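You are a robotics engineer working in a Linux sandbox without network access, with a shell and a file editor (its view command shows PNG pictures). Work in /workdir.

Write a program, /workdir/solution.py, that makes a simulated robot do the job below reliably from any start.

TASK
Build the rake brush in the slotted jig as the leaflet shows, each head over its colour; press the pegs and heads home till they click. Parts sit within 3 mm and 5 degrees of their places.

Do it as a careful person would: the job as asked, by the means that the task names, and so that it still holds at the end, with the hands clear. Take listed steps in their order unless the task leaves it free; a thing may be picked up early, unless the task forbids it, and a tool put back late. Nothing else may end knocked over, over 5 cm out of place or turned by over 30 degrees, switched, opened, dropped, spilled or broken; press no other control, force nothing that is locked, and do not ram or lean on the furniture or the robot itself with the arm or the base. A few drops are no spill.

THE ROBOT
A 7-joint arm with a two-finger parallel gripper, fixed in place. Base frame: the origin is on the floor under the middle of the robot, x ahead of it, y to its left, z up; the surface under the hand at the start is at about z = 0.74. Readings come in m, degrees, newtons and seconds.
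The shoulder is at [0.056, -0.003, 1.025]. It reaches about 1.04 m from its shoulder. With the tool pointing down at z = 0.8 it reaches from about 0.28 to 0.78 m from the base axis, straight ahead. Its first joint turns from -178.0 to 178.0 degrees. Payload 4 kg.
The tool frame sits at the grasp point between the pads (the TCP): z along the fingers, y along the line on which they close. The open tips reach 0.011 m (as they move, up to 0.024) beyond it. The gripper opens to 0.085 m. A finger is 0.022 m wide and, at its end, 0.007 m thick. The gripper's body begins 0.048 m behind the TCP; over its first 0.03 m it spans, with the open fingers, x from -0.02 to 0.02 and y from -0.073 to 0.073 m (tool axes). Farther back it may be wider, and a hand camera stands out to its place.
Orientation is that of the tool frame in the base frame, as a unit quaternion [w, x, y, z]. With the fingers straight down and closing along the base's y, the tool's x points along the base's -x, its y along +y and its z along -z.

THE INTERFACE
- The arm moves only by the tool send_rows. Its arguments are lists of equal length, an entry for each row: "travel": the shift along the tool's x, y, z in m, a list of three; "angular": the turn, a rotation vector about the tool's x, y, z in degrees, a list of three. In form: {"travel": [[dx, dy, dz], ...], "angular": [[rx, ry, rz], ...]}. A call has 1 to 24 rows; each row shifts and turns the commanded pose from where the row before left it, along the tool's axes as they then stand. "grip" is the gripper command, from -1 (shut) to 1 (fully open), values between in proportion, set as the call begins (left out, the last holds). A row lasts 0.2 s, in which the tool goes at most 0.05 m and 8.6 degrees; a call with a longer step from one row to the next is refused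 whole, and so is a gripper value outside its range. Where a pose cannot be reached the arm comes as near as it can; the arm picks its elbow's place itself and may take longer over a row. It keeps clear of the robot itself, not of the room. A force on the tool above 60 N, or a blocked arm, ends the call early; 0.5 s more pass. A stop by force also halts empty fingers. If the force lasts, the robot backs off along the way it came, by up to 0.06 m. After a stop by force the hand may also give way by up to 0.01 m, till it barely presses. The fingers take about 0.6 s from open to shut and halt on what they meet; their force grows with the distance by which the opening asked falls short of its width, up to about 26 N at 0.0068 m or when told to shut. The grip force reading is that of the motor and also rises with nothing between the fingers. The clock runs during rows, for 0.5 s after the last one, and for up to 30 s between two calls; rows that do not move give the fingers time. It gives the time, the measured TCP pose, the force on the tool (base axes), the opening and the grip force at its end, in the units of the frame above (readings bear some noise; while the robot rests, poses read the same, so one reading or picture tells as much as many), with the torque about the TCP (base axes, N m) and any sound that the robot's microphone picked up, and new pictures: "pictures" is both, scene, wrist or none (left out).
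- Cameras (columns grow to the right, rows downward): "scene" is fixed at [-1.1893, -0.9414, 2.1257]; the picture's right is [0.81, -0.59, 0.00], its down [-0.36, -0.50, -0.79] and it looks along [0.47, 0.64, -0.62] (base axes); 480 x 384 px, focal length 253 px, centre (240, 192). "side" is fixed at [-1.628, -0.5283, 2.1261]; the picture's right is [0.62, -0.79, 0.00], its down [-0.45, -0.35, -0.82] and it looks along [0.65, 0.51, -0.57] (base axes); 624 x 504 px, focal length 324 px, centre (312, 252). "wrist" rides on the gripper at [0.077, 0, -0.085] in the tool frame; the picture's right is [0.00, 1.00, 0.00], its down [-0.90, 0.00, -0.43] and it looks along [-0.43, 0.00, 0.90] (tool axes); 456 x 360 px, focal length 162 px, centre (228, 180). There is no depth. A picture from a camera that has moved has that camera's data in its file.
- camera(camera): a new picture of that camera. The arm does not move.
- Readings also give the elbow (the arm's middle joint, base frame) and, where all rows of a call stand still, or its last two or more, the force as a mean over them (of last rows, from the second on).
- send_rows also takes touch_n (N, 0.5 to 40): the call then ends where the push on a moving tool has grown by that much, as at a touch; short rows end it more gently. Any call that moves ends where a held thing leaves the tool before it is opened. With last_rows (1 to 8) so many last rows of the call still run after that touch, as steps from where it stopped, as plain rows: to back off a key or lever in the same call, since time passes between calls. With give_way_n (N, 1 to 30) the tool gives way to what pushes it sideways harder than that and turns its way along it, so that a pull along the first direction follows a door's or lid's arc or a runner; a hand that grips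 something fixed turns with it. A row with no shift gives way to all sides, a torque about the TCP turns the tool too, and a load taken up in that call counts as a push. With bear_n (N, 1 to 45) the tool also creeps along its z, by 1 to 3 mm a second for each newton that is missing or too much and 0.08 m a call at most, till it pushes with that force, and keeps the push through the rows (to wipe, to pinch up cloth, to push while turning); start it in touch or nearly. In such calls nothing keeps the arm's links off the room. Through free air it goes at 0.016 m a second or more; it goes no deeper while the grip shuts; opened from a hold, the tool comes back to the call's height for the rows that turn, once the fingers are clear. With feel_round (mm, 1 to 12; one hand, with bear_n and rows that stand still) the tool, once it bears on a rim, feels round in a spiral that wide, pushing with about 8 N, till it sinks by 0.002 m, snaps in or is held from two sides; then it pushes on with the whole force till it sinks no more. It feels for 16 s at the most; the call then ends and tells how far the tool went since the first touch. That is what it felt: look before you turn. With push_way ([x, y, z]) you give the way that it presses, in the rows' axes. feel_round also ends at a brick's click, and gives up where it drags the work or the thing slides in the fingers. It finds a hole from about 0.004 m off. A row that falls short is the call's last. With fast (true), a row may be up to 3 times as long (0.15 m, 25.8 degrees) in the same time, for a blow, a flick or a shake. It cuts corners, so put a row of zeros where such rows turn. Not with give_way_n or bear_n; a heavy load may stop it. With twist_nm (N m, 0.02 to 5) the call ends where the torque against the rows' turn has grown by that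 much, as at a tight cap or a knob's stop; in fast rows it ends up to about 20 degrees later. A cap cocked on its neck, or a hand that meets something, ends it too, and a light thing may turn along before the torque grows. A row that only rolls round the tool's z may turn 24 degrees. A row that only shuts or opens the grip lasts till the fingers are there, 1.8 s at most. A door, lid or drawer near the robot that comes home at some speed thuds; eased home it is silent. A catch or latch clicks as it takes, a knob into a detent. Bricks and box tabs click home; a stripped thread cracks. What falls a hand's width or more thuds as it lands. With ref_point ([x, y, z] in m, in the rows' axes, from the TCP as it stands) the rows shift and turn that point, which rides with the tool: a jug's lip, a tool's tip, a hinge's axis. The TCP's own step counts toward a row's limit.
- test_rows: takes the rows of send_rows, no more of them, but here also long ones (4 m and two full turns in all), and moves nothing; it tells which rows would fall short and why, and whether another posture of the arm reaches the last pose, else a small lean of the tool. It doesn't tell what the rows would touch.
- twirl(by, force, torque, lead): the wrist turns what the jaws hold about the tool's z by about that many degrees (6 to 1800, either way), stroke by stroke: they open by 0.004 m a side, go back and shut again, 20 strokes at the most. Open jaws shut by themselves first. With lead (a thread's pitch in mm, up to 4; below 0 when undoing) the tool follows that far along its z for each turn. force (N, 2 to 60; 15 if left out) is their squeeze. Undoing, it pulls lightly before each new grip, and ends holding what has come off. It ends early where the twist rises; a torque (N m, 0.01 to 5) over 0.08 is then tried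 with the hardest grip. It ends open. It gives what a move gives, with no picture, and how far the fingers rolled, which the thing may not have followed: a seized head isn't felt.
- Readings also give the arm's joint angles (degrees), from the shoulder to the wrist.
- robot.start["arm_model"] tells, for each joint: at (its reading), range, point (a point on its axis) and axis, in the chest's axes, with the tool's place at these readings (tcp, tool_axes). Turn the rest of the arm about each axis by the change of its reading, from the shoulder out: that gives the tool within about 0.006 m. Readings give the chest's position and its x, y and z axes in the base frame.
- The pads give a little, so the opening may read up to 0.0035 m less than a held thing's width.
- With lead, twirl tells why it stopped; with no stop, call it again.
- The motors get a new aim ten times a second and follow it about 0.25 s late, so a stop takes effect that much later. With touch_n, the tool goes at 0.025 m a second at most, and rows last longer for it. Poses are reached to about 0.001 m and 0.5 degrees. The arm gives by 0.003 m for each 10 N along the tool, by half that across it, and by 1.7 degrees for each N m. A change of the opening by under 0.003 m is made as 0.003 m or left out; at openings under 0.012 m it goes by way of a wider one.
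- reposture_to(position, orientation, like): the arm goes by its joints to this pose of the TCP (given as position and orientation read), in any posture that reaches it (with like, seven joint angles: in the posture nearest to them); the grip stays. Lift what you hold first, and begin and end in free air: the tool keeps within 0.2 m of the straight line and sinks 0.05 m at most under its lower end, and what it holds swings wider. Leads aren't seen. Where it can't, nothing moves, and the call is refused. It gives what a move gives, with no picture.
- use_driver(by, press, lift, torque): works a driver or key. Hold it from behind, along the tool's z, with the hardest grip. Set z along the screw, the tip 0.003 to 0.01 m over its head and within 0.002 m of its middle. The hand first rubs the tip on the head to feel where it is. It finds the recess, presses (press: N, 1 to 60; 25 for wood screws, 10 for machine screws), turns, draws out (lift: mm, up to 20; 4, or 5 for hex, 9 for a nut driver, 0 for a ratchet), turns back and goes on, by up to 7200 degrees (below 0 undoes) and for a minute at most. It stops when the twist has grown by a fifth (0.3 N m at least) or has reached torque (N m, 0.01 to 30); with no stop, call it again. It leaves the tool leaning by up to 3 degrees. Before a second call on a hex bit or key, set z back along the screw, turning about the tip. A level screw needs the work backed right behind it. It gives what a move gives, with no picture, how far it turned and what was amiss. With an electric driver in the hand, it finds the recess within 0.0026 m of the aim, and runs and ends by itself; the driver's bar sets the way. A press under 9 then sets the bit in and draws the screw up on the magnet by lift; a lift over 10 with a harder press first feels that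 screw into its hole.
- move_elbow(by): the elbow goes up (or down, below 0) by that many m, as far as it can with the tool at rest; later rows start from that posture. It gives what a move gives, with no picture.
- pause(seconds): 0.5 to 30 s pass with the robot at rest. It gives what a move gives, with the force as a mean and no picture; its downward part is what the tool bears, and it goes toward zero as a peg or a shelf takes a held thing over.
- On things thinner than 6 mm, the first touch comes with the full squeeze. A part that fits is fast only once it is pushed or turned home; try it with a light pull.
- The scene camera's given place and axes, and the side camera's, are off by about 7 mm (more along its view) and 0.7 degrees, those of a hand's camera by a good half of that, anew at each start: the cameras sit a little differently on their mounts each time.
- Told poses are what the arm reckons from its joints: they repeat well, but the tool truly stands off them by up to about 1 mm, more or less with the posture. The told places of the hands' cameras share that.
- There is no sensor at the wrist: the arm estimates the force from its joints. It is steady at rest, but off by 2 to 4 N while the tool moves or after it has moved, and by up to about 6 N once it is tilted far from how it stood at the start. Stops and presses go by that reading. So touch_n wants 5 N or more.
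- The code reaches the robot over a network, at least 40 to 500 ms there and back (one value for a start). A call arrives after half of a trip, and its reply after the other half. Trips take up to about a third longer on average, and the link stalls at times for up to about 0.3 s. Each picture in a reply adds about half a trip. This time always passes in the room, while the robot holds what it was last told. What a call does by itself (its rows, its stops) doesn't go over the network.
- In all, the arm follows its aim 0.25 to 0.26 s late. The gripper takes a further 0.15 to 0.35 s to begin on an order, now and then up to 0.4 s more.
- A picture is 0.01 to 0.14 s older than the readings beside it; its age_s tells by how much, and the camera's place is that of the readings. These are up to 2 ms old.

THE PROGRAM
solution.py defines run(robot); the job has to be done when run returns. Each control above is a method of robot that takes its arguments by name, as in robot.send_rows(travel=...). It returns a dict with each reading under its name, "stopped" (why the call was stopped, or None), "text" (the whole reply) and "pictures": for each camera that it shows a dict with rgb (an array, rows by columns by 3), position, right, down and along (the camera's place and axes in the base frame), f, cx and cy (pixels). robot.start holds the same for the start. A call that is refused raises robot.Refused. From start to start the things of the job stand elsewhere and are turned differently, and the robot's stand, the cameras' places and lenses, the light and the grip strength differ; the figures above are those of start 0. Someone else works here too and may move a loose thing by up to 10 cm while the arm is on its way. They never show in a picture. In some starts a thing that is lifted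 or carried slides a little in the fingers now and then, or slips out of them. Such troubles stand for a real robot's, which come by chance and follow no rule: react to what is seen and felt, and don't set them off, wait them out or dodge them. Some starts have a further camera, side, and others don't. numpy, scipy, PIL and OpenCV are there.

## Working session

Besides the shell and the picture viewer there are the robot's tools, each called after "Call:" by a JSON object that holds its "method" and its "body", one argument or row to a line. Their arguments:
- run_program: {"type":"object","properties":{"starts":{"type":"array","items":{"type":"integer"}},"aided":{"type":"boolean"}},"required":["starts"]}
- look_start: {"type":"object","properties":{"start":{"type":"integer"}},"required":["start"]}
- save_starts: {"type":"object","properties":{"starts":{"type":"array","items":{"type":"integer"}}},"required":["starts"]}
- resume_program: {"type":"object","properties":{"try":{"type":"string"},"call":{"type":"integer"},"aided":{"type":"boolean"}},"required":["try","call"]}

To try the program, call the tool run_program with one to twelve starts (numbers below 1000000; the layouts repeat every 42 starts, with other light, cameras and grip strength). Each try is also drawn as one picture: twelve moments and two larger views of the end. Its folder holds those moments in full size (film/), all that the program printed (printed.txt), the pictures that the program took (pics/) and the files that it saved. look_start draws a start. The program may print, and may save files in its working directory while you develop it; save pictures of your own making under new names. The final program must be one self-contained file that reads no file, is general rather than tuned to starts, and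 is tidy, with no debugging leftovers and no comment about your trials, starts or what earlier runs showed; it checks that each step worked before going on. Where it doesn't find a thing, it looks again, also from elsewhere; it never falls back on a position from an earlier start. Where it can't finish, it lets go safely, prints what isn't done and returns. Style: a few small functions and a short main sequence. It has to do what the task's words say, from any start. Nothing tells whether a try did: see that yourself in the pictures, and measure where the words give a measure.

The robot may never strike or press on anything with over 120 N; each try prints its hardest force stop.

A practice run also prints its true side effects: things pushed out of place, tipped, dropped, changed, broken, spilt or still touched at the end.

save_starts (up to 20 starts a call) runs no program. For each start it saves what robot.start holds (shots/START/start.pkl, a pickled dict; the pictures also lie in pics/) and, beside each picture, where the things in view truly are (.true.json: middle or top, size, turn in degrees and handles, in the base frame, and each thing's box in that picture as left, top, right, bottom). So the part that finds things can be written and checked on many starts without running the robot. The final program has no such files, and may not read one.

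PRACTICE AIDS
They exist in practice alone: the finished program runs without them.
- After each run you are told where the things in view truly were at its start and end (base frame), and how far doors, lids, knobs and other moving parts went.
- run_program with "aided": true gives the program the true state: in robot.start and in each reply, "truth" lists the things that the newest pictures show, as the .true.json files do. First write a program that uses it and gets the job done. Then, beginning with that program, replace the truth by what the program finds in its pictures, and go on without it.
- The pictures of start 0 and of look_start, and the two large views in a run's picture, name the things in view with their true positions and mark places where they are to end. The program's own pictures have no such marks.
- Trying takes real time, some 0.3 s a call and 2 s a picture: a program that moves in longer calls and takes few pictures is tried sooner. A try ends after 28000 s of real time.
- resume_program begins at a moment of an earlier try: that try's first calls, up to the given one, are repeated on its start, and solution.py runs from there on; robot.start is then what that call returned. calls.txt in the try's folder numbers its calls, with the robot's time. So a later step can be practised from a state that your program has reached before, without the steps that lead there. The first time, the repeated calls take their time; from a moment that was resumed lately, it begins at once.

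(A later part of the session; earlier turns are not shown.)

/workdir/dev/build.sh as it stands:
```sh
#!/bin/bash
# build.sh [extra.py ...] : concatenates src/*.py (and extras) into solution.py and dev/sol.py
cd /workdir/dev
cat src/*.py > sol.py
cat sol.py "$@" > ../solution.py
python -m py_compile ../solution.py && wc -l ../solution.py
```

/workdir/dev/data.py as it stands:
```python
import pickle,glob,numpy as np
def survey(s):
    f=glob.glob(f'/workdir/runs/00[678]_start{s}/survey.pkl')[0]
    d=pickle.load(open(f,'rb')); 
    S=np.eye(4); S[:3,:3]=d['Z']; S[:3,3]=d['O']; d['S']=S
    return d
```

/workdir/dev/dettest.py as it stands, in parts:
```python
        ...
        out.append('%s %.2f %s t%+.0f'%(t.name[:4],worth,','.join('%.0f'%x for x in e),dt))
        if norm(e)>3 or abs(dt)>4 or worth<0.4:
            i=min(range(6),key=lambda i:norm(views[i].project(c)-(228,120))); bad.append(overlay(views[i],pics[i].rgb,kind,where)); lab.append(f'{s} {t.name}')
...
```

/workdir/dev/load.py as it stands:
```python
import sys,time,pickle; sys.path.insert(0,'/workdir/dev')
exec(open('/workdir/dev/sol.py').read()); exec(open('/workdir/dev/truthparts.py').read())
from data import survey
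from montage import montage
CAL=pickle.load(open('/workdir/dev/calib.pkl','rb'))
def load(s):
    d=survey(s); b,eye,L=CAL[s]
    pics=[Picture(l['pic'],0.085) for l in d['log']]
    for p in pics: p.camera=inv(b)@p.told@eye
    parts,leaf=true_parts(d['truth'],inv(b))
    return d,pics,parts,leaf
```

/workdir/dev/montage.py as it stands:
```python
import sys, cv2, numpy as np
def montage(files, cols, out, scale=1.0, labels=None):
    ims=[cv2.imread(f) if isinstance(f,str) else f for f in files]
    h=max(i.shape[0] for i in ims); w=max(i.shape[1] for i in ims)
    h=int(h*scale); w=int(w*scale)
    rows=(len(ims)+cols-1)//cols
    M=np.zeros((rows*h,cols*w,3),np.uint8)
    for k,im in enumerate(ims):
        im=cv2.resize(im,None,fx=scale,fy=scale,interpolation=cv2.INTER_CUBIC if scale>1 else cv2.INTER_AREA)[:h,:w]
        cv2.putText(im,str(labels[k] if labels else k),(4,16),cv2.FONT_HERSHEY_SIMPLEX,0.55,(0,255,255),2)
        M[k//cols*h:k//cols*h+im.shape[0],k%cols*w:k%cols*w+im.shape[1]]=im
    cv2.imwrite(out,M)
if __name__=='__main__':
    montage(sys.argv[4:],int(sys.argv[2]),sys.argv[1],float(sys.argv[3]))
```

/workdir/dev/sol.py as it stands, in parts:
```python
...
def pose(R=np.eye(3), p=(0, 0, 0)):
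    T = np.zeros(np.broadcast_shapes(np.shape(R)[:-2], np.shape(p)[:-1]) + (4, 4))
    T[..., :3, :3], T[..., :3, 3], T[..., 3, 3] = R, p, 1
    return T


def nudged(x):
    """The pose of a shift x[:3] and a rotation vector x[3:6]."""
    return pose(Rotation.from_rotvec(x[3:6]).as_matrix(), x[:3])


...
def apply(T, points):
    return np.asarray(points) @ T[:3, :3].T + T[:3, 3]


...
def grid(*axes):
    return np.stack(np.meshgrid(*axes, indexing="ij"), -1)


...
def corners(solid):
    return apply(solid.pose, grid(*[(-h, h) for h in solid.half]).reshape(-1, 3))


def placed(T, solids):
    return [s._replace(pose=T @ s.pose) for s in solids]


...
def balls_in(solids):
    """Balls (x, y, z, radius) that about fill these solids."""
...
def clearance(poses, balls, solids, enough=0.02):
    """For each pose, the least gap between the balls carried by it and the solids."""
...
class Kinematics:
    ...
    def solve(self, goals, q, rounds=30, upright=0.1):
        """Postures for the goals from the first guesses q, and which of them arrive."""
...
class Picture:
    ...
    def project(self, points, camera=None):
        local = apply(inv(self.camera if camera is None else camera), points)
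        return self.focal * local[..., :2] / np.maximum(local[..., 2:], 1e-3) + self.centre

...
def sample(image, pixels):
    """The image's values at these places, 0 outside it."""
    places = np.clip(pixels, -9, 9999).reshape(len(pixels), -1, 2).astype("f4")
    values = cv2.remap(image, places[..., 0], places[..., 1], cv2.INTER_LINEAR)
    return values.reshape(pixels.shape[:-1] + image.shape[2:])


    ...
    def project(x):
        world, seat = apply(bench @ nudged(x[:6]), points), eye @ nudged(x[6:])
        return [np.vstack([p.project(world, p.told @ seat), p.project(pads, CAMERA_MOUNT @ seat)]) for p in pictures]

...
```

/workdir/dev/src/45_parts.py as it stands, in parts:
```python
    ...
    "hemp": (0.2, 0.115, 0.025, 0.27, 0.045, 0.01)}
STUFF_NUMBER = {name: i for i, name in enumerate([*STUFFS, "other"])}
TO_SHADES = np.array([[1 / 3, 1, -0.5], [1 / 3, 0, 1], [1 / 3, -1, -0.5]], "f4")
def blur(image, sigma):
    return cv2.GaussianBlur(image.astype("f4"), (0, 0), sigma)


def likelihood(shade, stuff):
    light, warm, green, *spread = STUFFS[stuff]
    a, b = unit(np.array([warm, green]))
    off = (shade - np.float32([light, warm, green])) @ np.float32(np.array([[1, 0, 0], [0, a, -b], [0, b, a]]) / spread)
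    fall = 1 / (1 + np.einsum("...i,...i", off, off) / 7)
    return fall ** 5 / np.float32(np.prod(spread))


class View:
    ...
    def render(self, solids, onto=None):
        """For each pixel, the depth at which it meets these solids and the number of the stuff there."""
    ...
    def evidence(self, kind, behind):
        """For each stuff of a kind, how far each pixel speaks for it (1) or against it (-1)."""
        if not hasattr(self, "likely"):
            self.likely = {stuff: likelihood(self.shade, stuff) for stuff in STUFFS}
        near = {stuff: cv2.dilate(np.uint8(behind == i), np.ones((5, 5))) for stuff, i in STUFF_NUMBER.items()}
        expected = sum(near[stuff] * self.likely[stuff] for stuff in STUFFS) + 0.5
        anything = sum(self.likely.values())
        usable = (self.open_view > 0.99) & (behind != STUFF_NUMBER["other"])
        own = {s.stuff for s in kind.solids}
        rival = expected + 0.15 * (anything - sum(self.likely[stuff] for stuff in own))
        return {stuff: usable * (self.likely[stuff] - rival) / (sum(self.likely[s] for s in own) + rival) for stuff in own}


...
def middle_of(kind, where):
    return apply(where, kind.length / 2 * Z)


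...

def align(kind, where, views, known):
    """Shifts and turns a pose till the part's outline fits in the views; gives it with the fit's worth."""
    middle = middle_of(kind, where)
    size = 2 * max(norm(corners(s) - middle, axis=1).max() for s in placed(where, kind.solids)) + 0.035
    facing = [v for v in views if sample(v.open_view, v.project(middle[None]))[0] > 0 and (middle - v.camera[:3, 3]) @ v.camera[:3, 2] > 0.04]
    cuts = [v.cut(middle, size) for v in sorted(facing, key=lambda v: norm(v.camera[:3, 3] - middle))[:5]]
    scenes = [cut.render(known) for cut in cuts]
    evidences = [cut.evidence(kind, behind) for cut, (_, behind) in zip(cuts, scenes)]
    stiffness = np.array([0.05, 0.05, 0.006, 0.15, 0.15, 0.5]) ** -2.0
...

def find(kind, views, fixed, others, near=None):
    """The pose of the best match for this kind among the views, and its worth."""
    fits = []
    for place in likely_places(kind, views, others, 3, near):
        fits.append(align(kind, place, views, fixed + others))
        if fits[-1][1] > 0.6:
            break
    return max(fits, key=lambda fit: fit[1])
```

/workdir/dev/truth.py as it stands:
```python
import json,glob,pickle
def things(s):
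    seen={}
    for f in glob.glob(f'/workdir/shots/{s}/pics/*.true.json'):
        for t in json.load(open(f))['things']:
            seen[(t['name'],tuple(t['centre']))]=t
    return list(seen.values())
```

View /workdir/view/m.png

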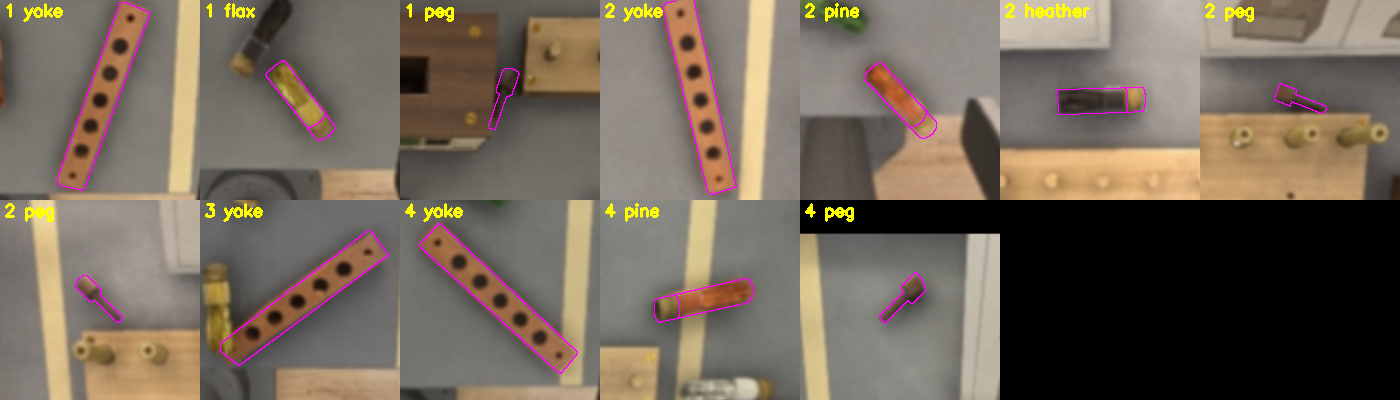

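```bash
cd /workdir/dev; python - <<'EOF'
p='/workdir/dev/src/45_parts.py'; s=open(p).read()
s=s.replace('''        rival = expected + 0.15 * (anything - sum(self.likely[stuff] for stuff in own))
''','''        rival = expected + 0.15 * (anything - sum(self.likely[stuff] for stuff in own))
        rival += sum(MIX * likelihood(self.shade * SHR, stuff) for stuff in own)
''')
s=s.replace('STUFF_NUMBER =','MIX, SHR = 3, 4\nSTUFF_NUMBER =',1)
a=s.index('def align('); b=s.index('def find(')
s=s[:a]+'''def align(kind, where, cuts, freedom):
    """Shifts and turns a pose till the part's outline fits in the cuts; gives it with the fit's worth."""
    middle, stiffness = pose(p=middle_of(kind, where)), np.array(freedom) ** -2.0
    x, worth = np.zeros(6), 0
    for sigma in (5, 4, 3, 2, 2, 1.5, 1.2, 1.2):
        H, g, agreed, area = np.diag(stiffness), -stiffness * x, 0, 200
        solids = placed(middle @ nudged(x) @ inv(middle) @ where, kind.solids)
        for cut, ground, evidence in cuts:
            depth, stuff = cut.render(solids)
            inside, shown = depth < 9, (depth < ground + 0.004) | (depth == 9)
            depth = blur(depth * inside, sigma) / (blur(inside, sigma) + 1e-6)
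            for name, speaks in evidence.items():
                mask, sure = stuff == STUFF_NUMBER[name], np.abs(speaks) * shown
                agreed, area = agreed + np.sum(speaks * shown * mask), area + np.sum(mask * shown * (speaks != 0))
                dv, du = np.gradient(blur(mask, sigma))
                rim = np.hypot(du, dv) > 0.03 / sigma
                slope = np.c_[du[rim], dv[rim]] @ cut.camera[:3, :2].T
                slope -= np.sum(slope * cut.rays[rim], 1, keepdims=True) * cut.camera[:3, 2]
                slope *= -cut.focal / np.maximum(depth[rim, None], 0.02)
                lever = cut.camera[:3, 3] + cut.rays[rim] * depth[rim, None] - middle[:3, 3] - x[:3]
                J = np.c_[slope, np.cross(lever, slope)]
                H += J.T @ (J * blur(sure, sigma)[rim, None])
                g += J.T @ blur(sure * ((speaks > 0) * 1.0 - mask), sigma)[rim]
        x, worth = x + np.linalg.solve(H, g), agreed / area
    return middle @ nudged(x) @ inv(middle) @ where, worth


def cuts_round(kind, where, views, known):
    """For the nearest views: a cut round the part, the depth of what is known there, and the evidence."""
    middle, cuts = middle_of(kind, where), []
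    size = 2 * max(norm(corners(s) - middle, axis=1).max() for s in placed(where, kind.solids)) + 0.035
    for view in sorted(views, key=lambda v: norm(v.camera[:3, 3] - middle)):
        ahead = apply(inv(view.camera), middle)[2] > 0.04
        if len(cuts) < 5 and ahead and sample(view.open_view, view.project(middle[None]))[0]:
            cut = view.cut(middle, size)
            ground, behind = cut.render(known)
            cuts.append((cut, ground, cut.evidence(kind, behind)))
    return cuts


def fit_lying(kind, guess, views, known):
    """A part lies flat unless it fits clearly better, or only finds room, when propped up on something."""
    cuts = cuts_round(kind, guess, views, known)
    flat, worth = align(kind, guess, cuts, (0.05, 0.05, 1e-6, 1e-5, 1e-5, 0.5))
    free, free_worth = align(kind, flat, cuts, (0.05, 0.05, 0.003, 0.03, 0.03, 0.5))
    gaps = clearance(np.array([flat, free]), balls_in(kind.solids), known)
    higher = middle_of(kind, free)[2] - middle_of(kind, flat)[2]
    DBG[:] = worth, free_worth, gaps[0] * 1000, gaps[1] * 1000, higher * 1000
    if higher > 0.002 and (free_worth > worth + 0.05 or gaps[0] < -0.003):
        return free, free_worth
    return flat, worth
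DBG = [0] * 5


'''+s[b:].replace('align(kind, place, views','fit_lying(kind, place, views')
open(p,'w').write(s)
EOF
./build.sh; sed -i "s/        if norm(e)>3/        if angle_between(t.pose[:3,2],Z) % 90 > 2 and abs(angle_between(t.pose[:3,2],Z)-90)>2 or norm(e)>3: out[-1]+=' <'+str(round(angle_between(t.pose[:3,2],Z)))+' '+str(np.round(DBG,2).tolist())+'>'\n        if norm(e)>3/" dettest.py
(python dettest.py 0 1 2 3 4 5 6 7 8 9 > /tmp/a.txt &) ; python dettest.py 10 11 12 13 14 15 16 17 19 > /tmp/b.txt; sleep 12; cat /tmp/a.txt /tmp/b.txt
```

```text
815 ../solution.py
0 15s stoc 0.82 0,-0,-2 t-0 | yoke 0.63 -1,-1,-2 t-0 | flax 0.64 -1,-0,-2 t-2 | pine 0.54 -1,1,1 t-1 | rush 0.70 -0,-0,-1 t-0 | heat 0.58 -1,2,-1 t+0 | hemp 0.64 -1,-1,-1 t+0 | peg 0.54 -0,0,-1 t+0 | peg 0.53 0,-0,-1 t+0
1 15s stoc 0.88 0,-1,0 t-0 | yoke 0.59 -1,-1,0 t-0 | flax 0.59 -1,-1,1 t-0 | pine 0.62 0,-1,1 t+0 | rush 0.71 -1,-1,1 t-0 | heat 0.55 -1,-1,1 t-0 | hemp 0.75 -0,-2,1 t-0 | peg 0.66 0,-1,1 t+0 | peg 0.56 -1,-1,1 t-0
2 14s stoc 0.87 -0,0,-0 t+0 | yoke 0.62 -0,-1,-0 t-0 | flax 0.60 2,0,-1 t+0 <101 [0.5, 0.6, -9.91, -1.05, 5.69]> | pine 0.70 -3,-2,-0 t+1 <89 [0.7, 0.7, 0.0, -1.73, -0.47]> | rush 0.66 0,1,-0 t+0 | heat 0.50 0,-0,-0 t-0 | hemp 0.67 1,-1,-0 t-0 | peg 0.57 -0,-1,0 t-0 | peg 0.49 -0,0,0 t-0
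3 17s stoc 0.89 0,1,-1 t-0 | yoke 0.50 1,-1,-1 t-0 | flax 0.62 1,-0,-2 t+3 <80 [0.56, 0.62, -7.87, -1.97, 4.57]> | pine 0.67 -1,1,-0 t+0 | rush 0.65 -0,-0,-0 t-0 | heat 0.57 0,2,-0 t+0 | hemp 0.63 -1,1,-0 t-0 | peg 0.59 0,1,-0 t-0 | peg 0.56 1,0,-0 t-0
4 19s stoc 0.88 0,1,-0 t-0 | yoke 0.60 -0,-1,-0 t-0 | flax 0.53 -0,-0,0 t+0 | pine 0.59 -0,1,0 t-0 | rush 0.64 1,-0,0 t+0 | heat 0.59 -0,-1,0 t-0 | hemp 0.70 1,-1,0 t+0 | peg 0.65 1,1,0 t-0 | peg 0.52 1,0,0 t-0
5 15s stoc 0.83 0,0,-0 t-0 | yoke 0.20 -0,-2,-0 t+0 | flax 0.57 -1,-1,-0 t-3 | pine 0.63 -0,-0,0 t-0 | rush 0.60 -0,-0,-1 t+2 <79 [0.54, 0.6, -10.0, -1.42, 4.77]> | heat 0.72 -0,-1,0 t+0 | hemp 0.63 -0,0,0 t+0 | peg 0.64 -0,-0,0 t-0 | peg 0.63 0,0,0 t-0
6 16s stoc 0.85 -1,1,-1 t-0 | yoke 0.53 -0,0,-1 t-0 | flax 0.53 1,1,-0 t+0 | pine 0.62 -1,1,-0 t+0 | rush 0.71 -1,0,-0 t-0 | heat 0.55 -1,-1,-0 t+0 | hemp 0.70 -1,1,-0 t+0 | peg 0.63 -1,-0,-0 t-0 | peg 0.58 -1,0,-0 t-0
7 15s stoc 0.87 -1,-1,-1 t+0 | yoke 0.58 0,-1,-1 t-0 | flax 0.55 -0,-0,-1 t+0 | pine 0.60 -1,-2,-1 t-0 | rush 0.56 -1,-0,-1 t-0 | heat 0.66 -5,-2,-1 t+1 <89 [0.66, 0.67, -0.0, -3.03, -2.96]> | hemp 0.64 -2,-1,-1 t-0 | peg 0.60 -1,-0,-0 t-0 | peg 0.54 -1,-2,-0 t-0
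8 15s stoc 0.86 -0,-1,-0 t-0 | yoke 0.32 -2,0,-0 t-0 | flax 0.56 -0,1,-0 t+0 | pine 0.59 -1,1,-0 t+0 | rush 0.69 0,-0,-0 t-0 | heat 0.48 -0,1,-0 t+0 | hemp 0.67 2,0,-1 t+4 <79 [0.62, 0.67, -8.48, -1.38, 5.48]> | peg 0.63 -0,0,0 t+0 | peg 0.60 -0,-1,0 t-0
9 12s stoc 0.80 1,1,0 t-0 | yoke 0.58 2,0,0 t-0 | flax 0.52 2,-1,-2 t-4 <76 [0.12, 0.23, -12.0, -5.5, 6.29]> | pine 0.60 3,-1,0 t+0 | rush 0.68 2,1,0 t-0 | heat 0.48 2,0,0 t+0 | hemp 0.76 1,-0,0 t+0 | peg 0.62 1,0,1 t+0 | peg 0.59 1,1,1 t-0
10 15s stoc 0.80 -1,0,-0 t-0 | yoke 0.61 1,0,-0 t-0 | flax 0.53 -0,1,-0 t-0 | pine 0.62 1,-0,-0 t+0 | rush 0.65 1,0,-0 t+0 | heat 0.56 0,1,-0 t+0 | hemp 0.71 1,0,-0 t+0 | peg 0.61 -0,0,0 t+0 | peg 0.36 -1,2,0 t+0
11 14s stoc 0.84 1,-0,0 t-0 | yoke 0.59 -0,-0,0 t-0 | flax 0.49 -0,-0,0 t-0 | pine 0.65 0,0,0 t+0 | rush 0.69 0,-0,0 t-0 | heat 0.61 1,0,0 t+0 | hemp 0.75 -0,0,0 t-0 | peg 0.60 0,0,1 t+0 | peg 0.53 -1,0,1 t-0
12 17s stoc 0.85 -1,-0,-1 t-0 | yoke 0.65 -0,0,-1 t-0 | flax 0.56 -2,-0,-0 t+0 | pine 0.51 -0,0,-0 t+0 | rush 0.68 -0,1,-0 t+0 | heat 0.66 1,-1,-0 t+0 | hemp 0.41 53,-174,15 t+8 <90 [0.3, 0.29, -17.76, -18.41, 1.42]> | peg 0.64 0,-0,-0 t-0 | peg 0.60 -0,-1,-0 t-0
13 19s stoc 0.82 -0,-0,-0 t-0 | yoke 0.37 -0,-0,-0 t-0 | flax 0.57 -0,0,0 t+0 | pine 0.61 1,0,0 t-0 | rush 0.65 1,-1,0 t+0 | heat 0.52 -0,-1,-3 t+4 <100 [0.21, 0.24, -12.17, -12.02, -2.26]> | hemp 0.74 -1,-0,0 t+0 | peg 0.68 0,-1,0 t-0 | peg 0.59 1,-1,0 t-0
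14 18s stoc 0.84 -0,0,-0 t-0 | yoke 0.59 1,-0,-0 t-0 | flax 0.61 -0,-0,0 t+0 | pine 0.67 1,0,0 t+0 | rush 0.70 -0,-2,0 t+0 | heat 0.56 -1,-1,0 t+0 | hemp 0.75 297,-209,13 t+18 <81 [0.62, 0.75, -3.65, 7.95, 17.95]> | peg 0.56 1,-0,0 t-0 | peg 0.28 0,0,0 t+0
15 15s stoc 0.83 1,1,0 t-0 | yoke 0.49 1,-1,0 t-0 | flax 0.63 2,-0,0 t+0 | pine 0.56 2,-2,0 t-0 | rush 0.67 1,-0,0 t+0 | heat 0.58 2,1,0 t+0 | hemp 0.71 1,1,0 t-0 | peg 0.62 1,1,1 t+0 | peg 0.61 1,1,1 t+0
16 15s stoc 0.85 -0,0,-0 t+0 | yoke 0.60 -1,-0,-0 t-0 | flax 0.54 -1,-0,-0 t-3 <106 [0.28, 0.54, -12.0, -0.69, 8.91]> | pine 0.64 1,1,0 t+0 | rush 0.62 -1,-0,-1 t-1 <79 [0.52, 0.62, -4.16, -0.68, 4.77]> | heat 0.58 -1,-0,0 t-0 | hemp 0.76 1,-1,0 t-0 | peg 0.67 0,-1,0 t-0 | peg 0.57 0,1,0 t+0
17 15s stoc 0.74 -0,-0,-0 t-0 | yoke 0.58 1,-1,-0 t-0 | flax 0.57 0,0,0 t-0 | pine 0.60 1,1,0 t+0 | rush 0.70 1,-1,-1 t+3 <100 [0.62, 0.7, -8.68, -1.09, 4.42]> | heat 0.59 -1,-1,0 t-0 | hemp 0.29 40,235,3 t+3 <90 [0.31, 0.29, -16.25, -15.94, 2.5]> | peg 0.67 -0,-0,0 t-0 | peg 0.60 1,0,0 t-0
19 17s stoc 0.87 1,0,0 t-0 | yoke 0.28 -53,-21,0 t-0 <0 [0.28, 0.3, 0.0, -2.17, 0.05]> | flax 0.55 -1,-0,0 t-0 | pine 0.59 0,-1,0 t+0 | rush 0.65 1,1,0 t+0 | heat 0.45 1,-1,0 t+0 | hemp 0.71 1,0,-1 t+0 | peg 0.68 1,-0,1 t+0 | peg 0.59 1,-0,1 t+0
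```

```bash
cd /workdir/dev; cat > t3.py <<'EOF'
exec(open('/workdir/dev/load.py').read())
ims=[];lab=[]
for s in [1]+list(range(8,20)):
    d,pics,parts,leaf=load(s); p=pics[-1]
    g=grid([-0.037],np.linspace(0.07,-0.07,280),np.linspace(0.052,0.0,104))[0].transpose(1,0,2)
    ims.append(sample(p.rgb,p.project(g))[...,::-1].astype('u1').copy()); lab.append(s)
montage(ims,5,'/workdir/view/l.png',1,lab)
EOF
python t3.py
```

```text
(no output)
```

View /workdir/view/l.png

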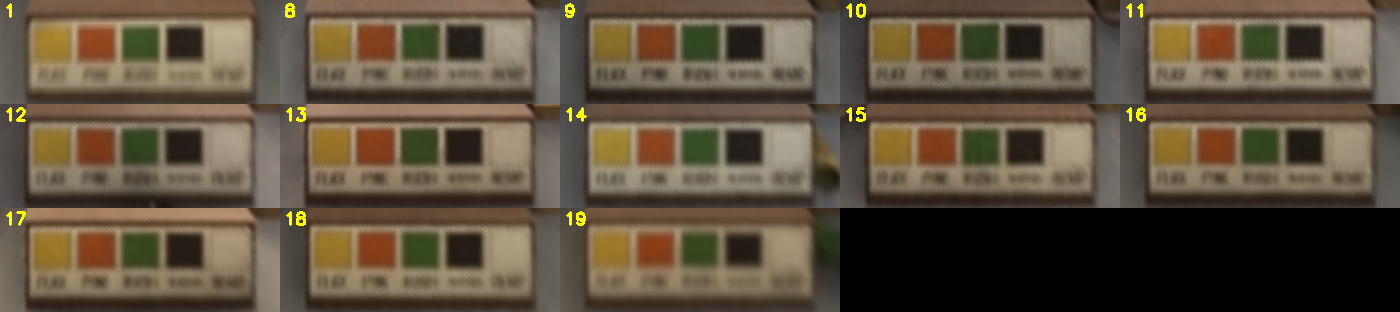

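```bash
cd /workdir/dev; cat > t4.py <<'EOF'
exec(open('/workdir/dev/load.py').read())
ims=[];lab=[]
for s,n,off in ((12,'hemp',(53,-174,15)),(14,'hemp',(297,-209,13)),(17,'hemp',(40,235,3)),(19,'yoke',(-53,-21,0))):
    d,pics,parts,leaf=load(s)
    o=[p for p in parts if p.name==n][0]; c=middle_of(o.kind,o.pose); print(s,c)
    for c in (c,c+np.array(off)/1000):
        p=min(pics[3:9],key=lambda p:norm(p.project(c)-(228,120)))
        u=p.project(c).round().astype(int); im=np.pad(p.rgb[...,::-1].astype('u1'),((60,60),(60,60),(0,0)))[max(u[1],0):u[1]+120,max(u[0],0):u[0]+120]
        ims.append(cv2.resize(im,None,fx=1.5,fy=1.5)); lab.append(f"{s} {n}")
montage(ims,8,'/workdir/view/m.png',1,lab)
EOF
python t4.py
```

```text
12 [ 0.07842921 -0.26502124  0.00970076]
14 [-0.16842046 -0.23274192  0.01426049]
17 [-0.07072718 -0.24979582  0.00903867]
19 [-0.11848712 -0.21677388  0.0049923 ]
```

View /workdir/view/m.png

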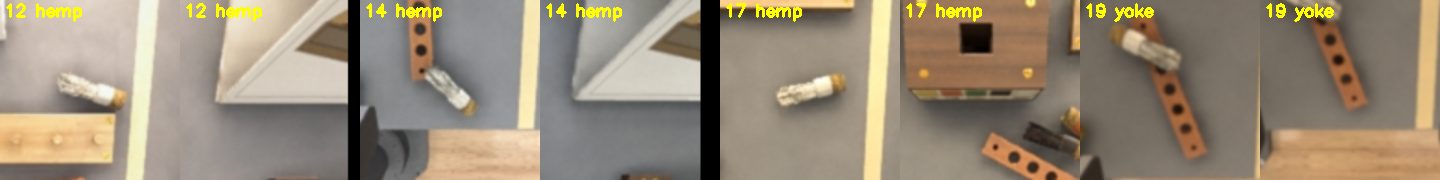

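```bash
cd /workdir/dev; python - <<'EOF'
exec(open('/workdir/dev/load.py').read())
from truth import things
import glob,json
names={}
for s in range(20):
    d=survey(s); b=CAL[s][0]
    for t in d['truth']+things(s):
        if not any(k in t['name'] for k in ('brush head','short cane','locking peg','brush stock','brush yoke')):
            names.setdefault(t['name'],[]).append([*apply(inv(b),t['centre']),*t['size']])
for n,v in names.items():
    v=np.array(v); print(n,len(v),v[:,:2].min(0).round(3),v[:,:2].max(0).round(3),v[0,3:])
EOF
cat > t5.py <<'EOF'
exec(open('/workdir/dev/load.py').read())
ims=[]
for s in range(20):
    d,pics,parts,leaf=load(s)
    g=grid(np.linspace(0.3,-0.05,88),np.linspace(0.62,-0.62,310),[0])[:,:,0]
    tot=0;cnt=0
    for p in pics[:3]:
        u=p.project(g); w=sample(p.open_view,u)/norm(g-p.camera[:3,3],axis=-1)**16; tot=tot+sample(p.rgb,u)*w[...,None]; cnt=cnt+w
    im=(tot/(cnt[...,None]+1e-9))[...,::-1].astype('u1').copy()
    for y in (0.39,-0.39): cv2.drawMarker(im,(int((0.62-y)/0.004),int((0.3-0.11)/0.004)),(255,0,255),0,6)
    ims.append(im)
montage(ims,4,'/workdir/view/m.png',1.1)
EOF
python t5.py
```

```text
rake brush leaflet 23 [ 0.2   -0.073] [0.228 0.083] [0.42  0.193 0.265]
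brass collar 27 [-0.11   0.459] [-0.107  0.461] [0.046 0.046 0.023]
clamp ring 19 [-0.11   0.539] [-0.107  0.541] [0.036 0.036 0.009]
paintbrush handle 20 [-0.02   0.609] [-0.017  0.611] [0.037 0.037 0.107]
madder ink bottle 29 [-0.112 -0.391] [-0.108 -0.389] [0.036 0.036 0.07 ]
walnut ink bottle 25 [-0.012 -0.406] [-0.008 -0.404] [0.036 0.036 0.07 ]
woad ink bottle 24 [-0.112 -0.466] [-0.108 -0.464] [0.036 0.036 0.07 ]
weld ink bottle 20 [-0.113 -0.541] [-0.108 -0.539] [0.036 0.036 0.07 ]
ink stand 20 [ 0.007 -0.621] [ 0.011 -0.619] [0.222 0.06  0.028]
twine bridle 29 [-0.11   0.384] [-0.108  0.386] [0.032 0.032 0.018]
new tuft 27 [-0.01   0.429] [-0.007  0.431] [0.03  0.03  0.074]
worn tuft 3 [-0.11  0.74] [-0.108  0.74 ] [0.03  0.03  0.074]
```

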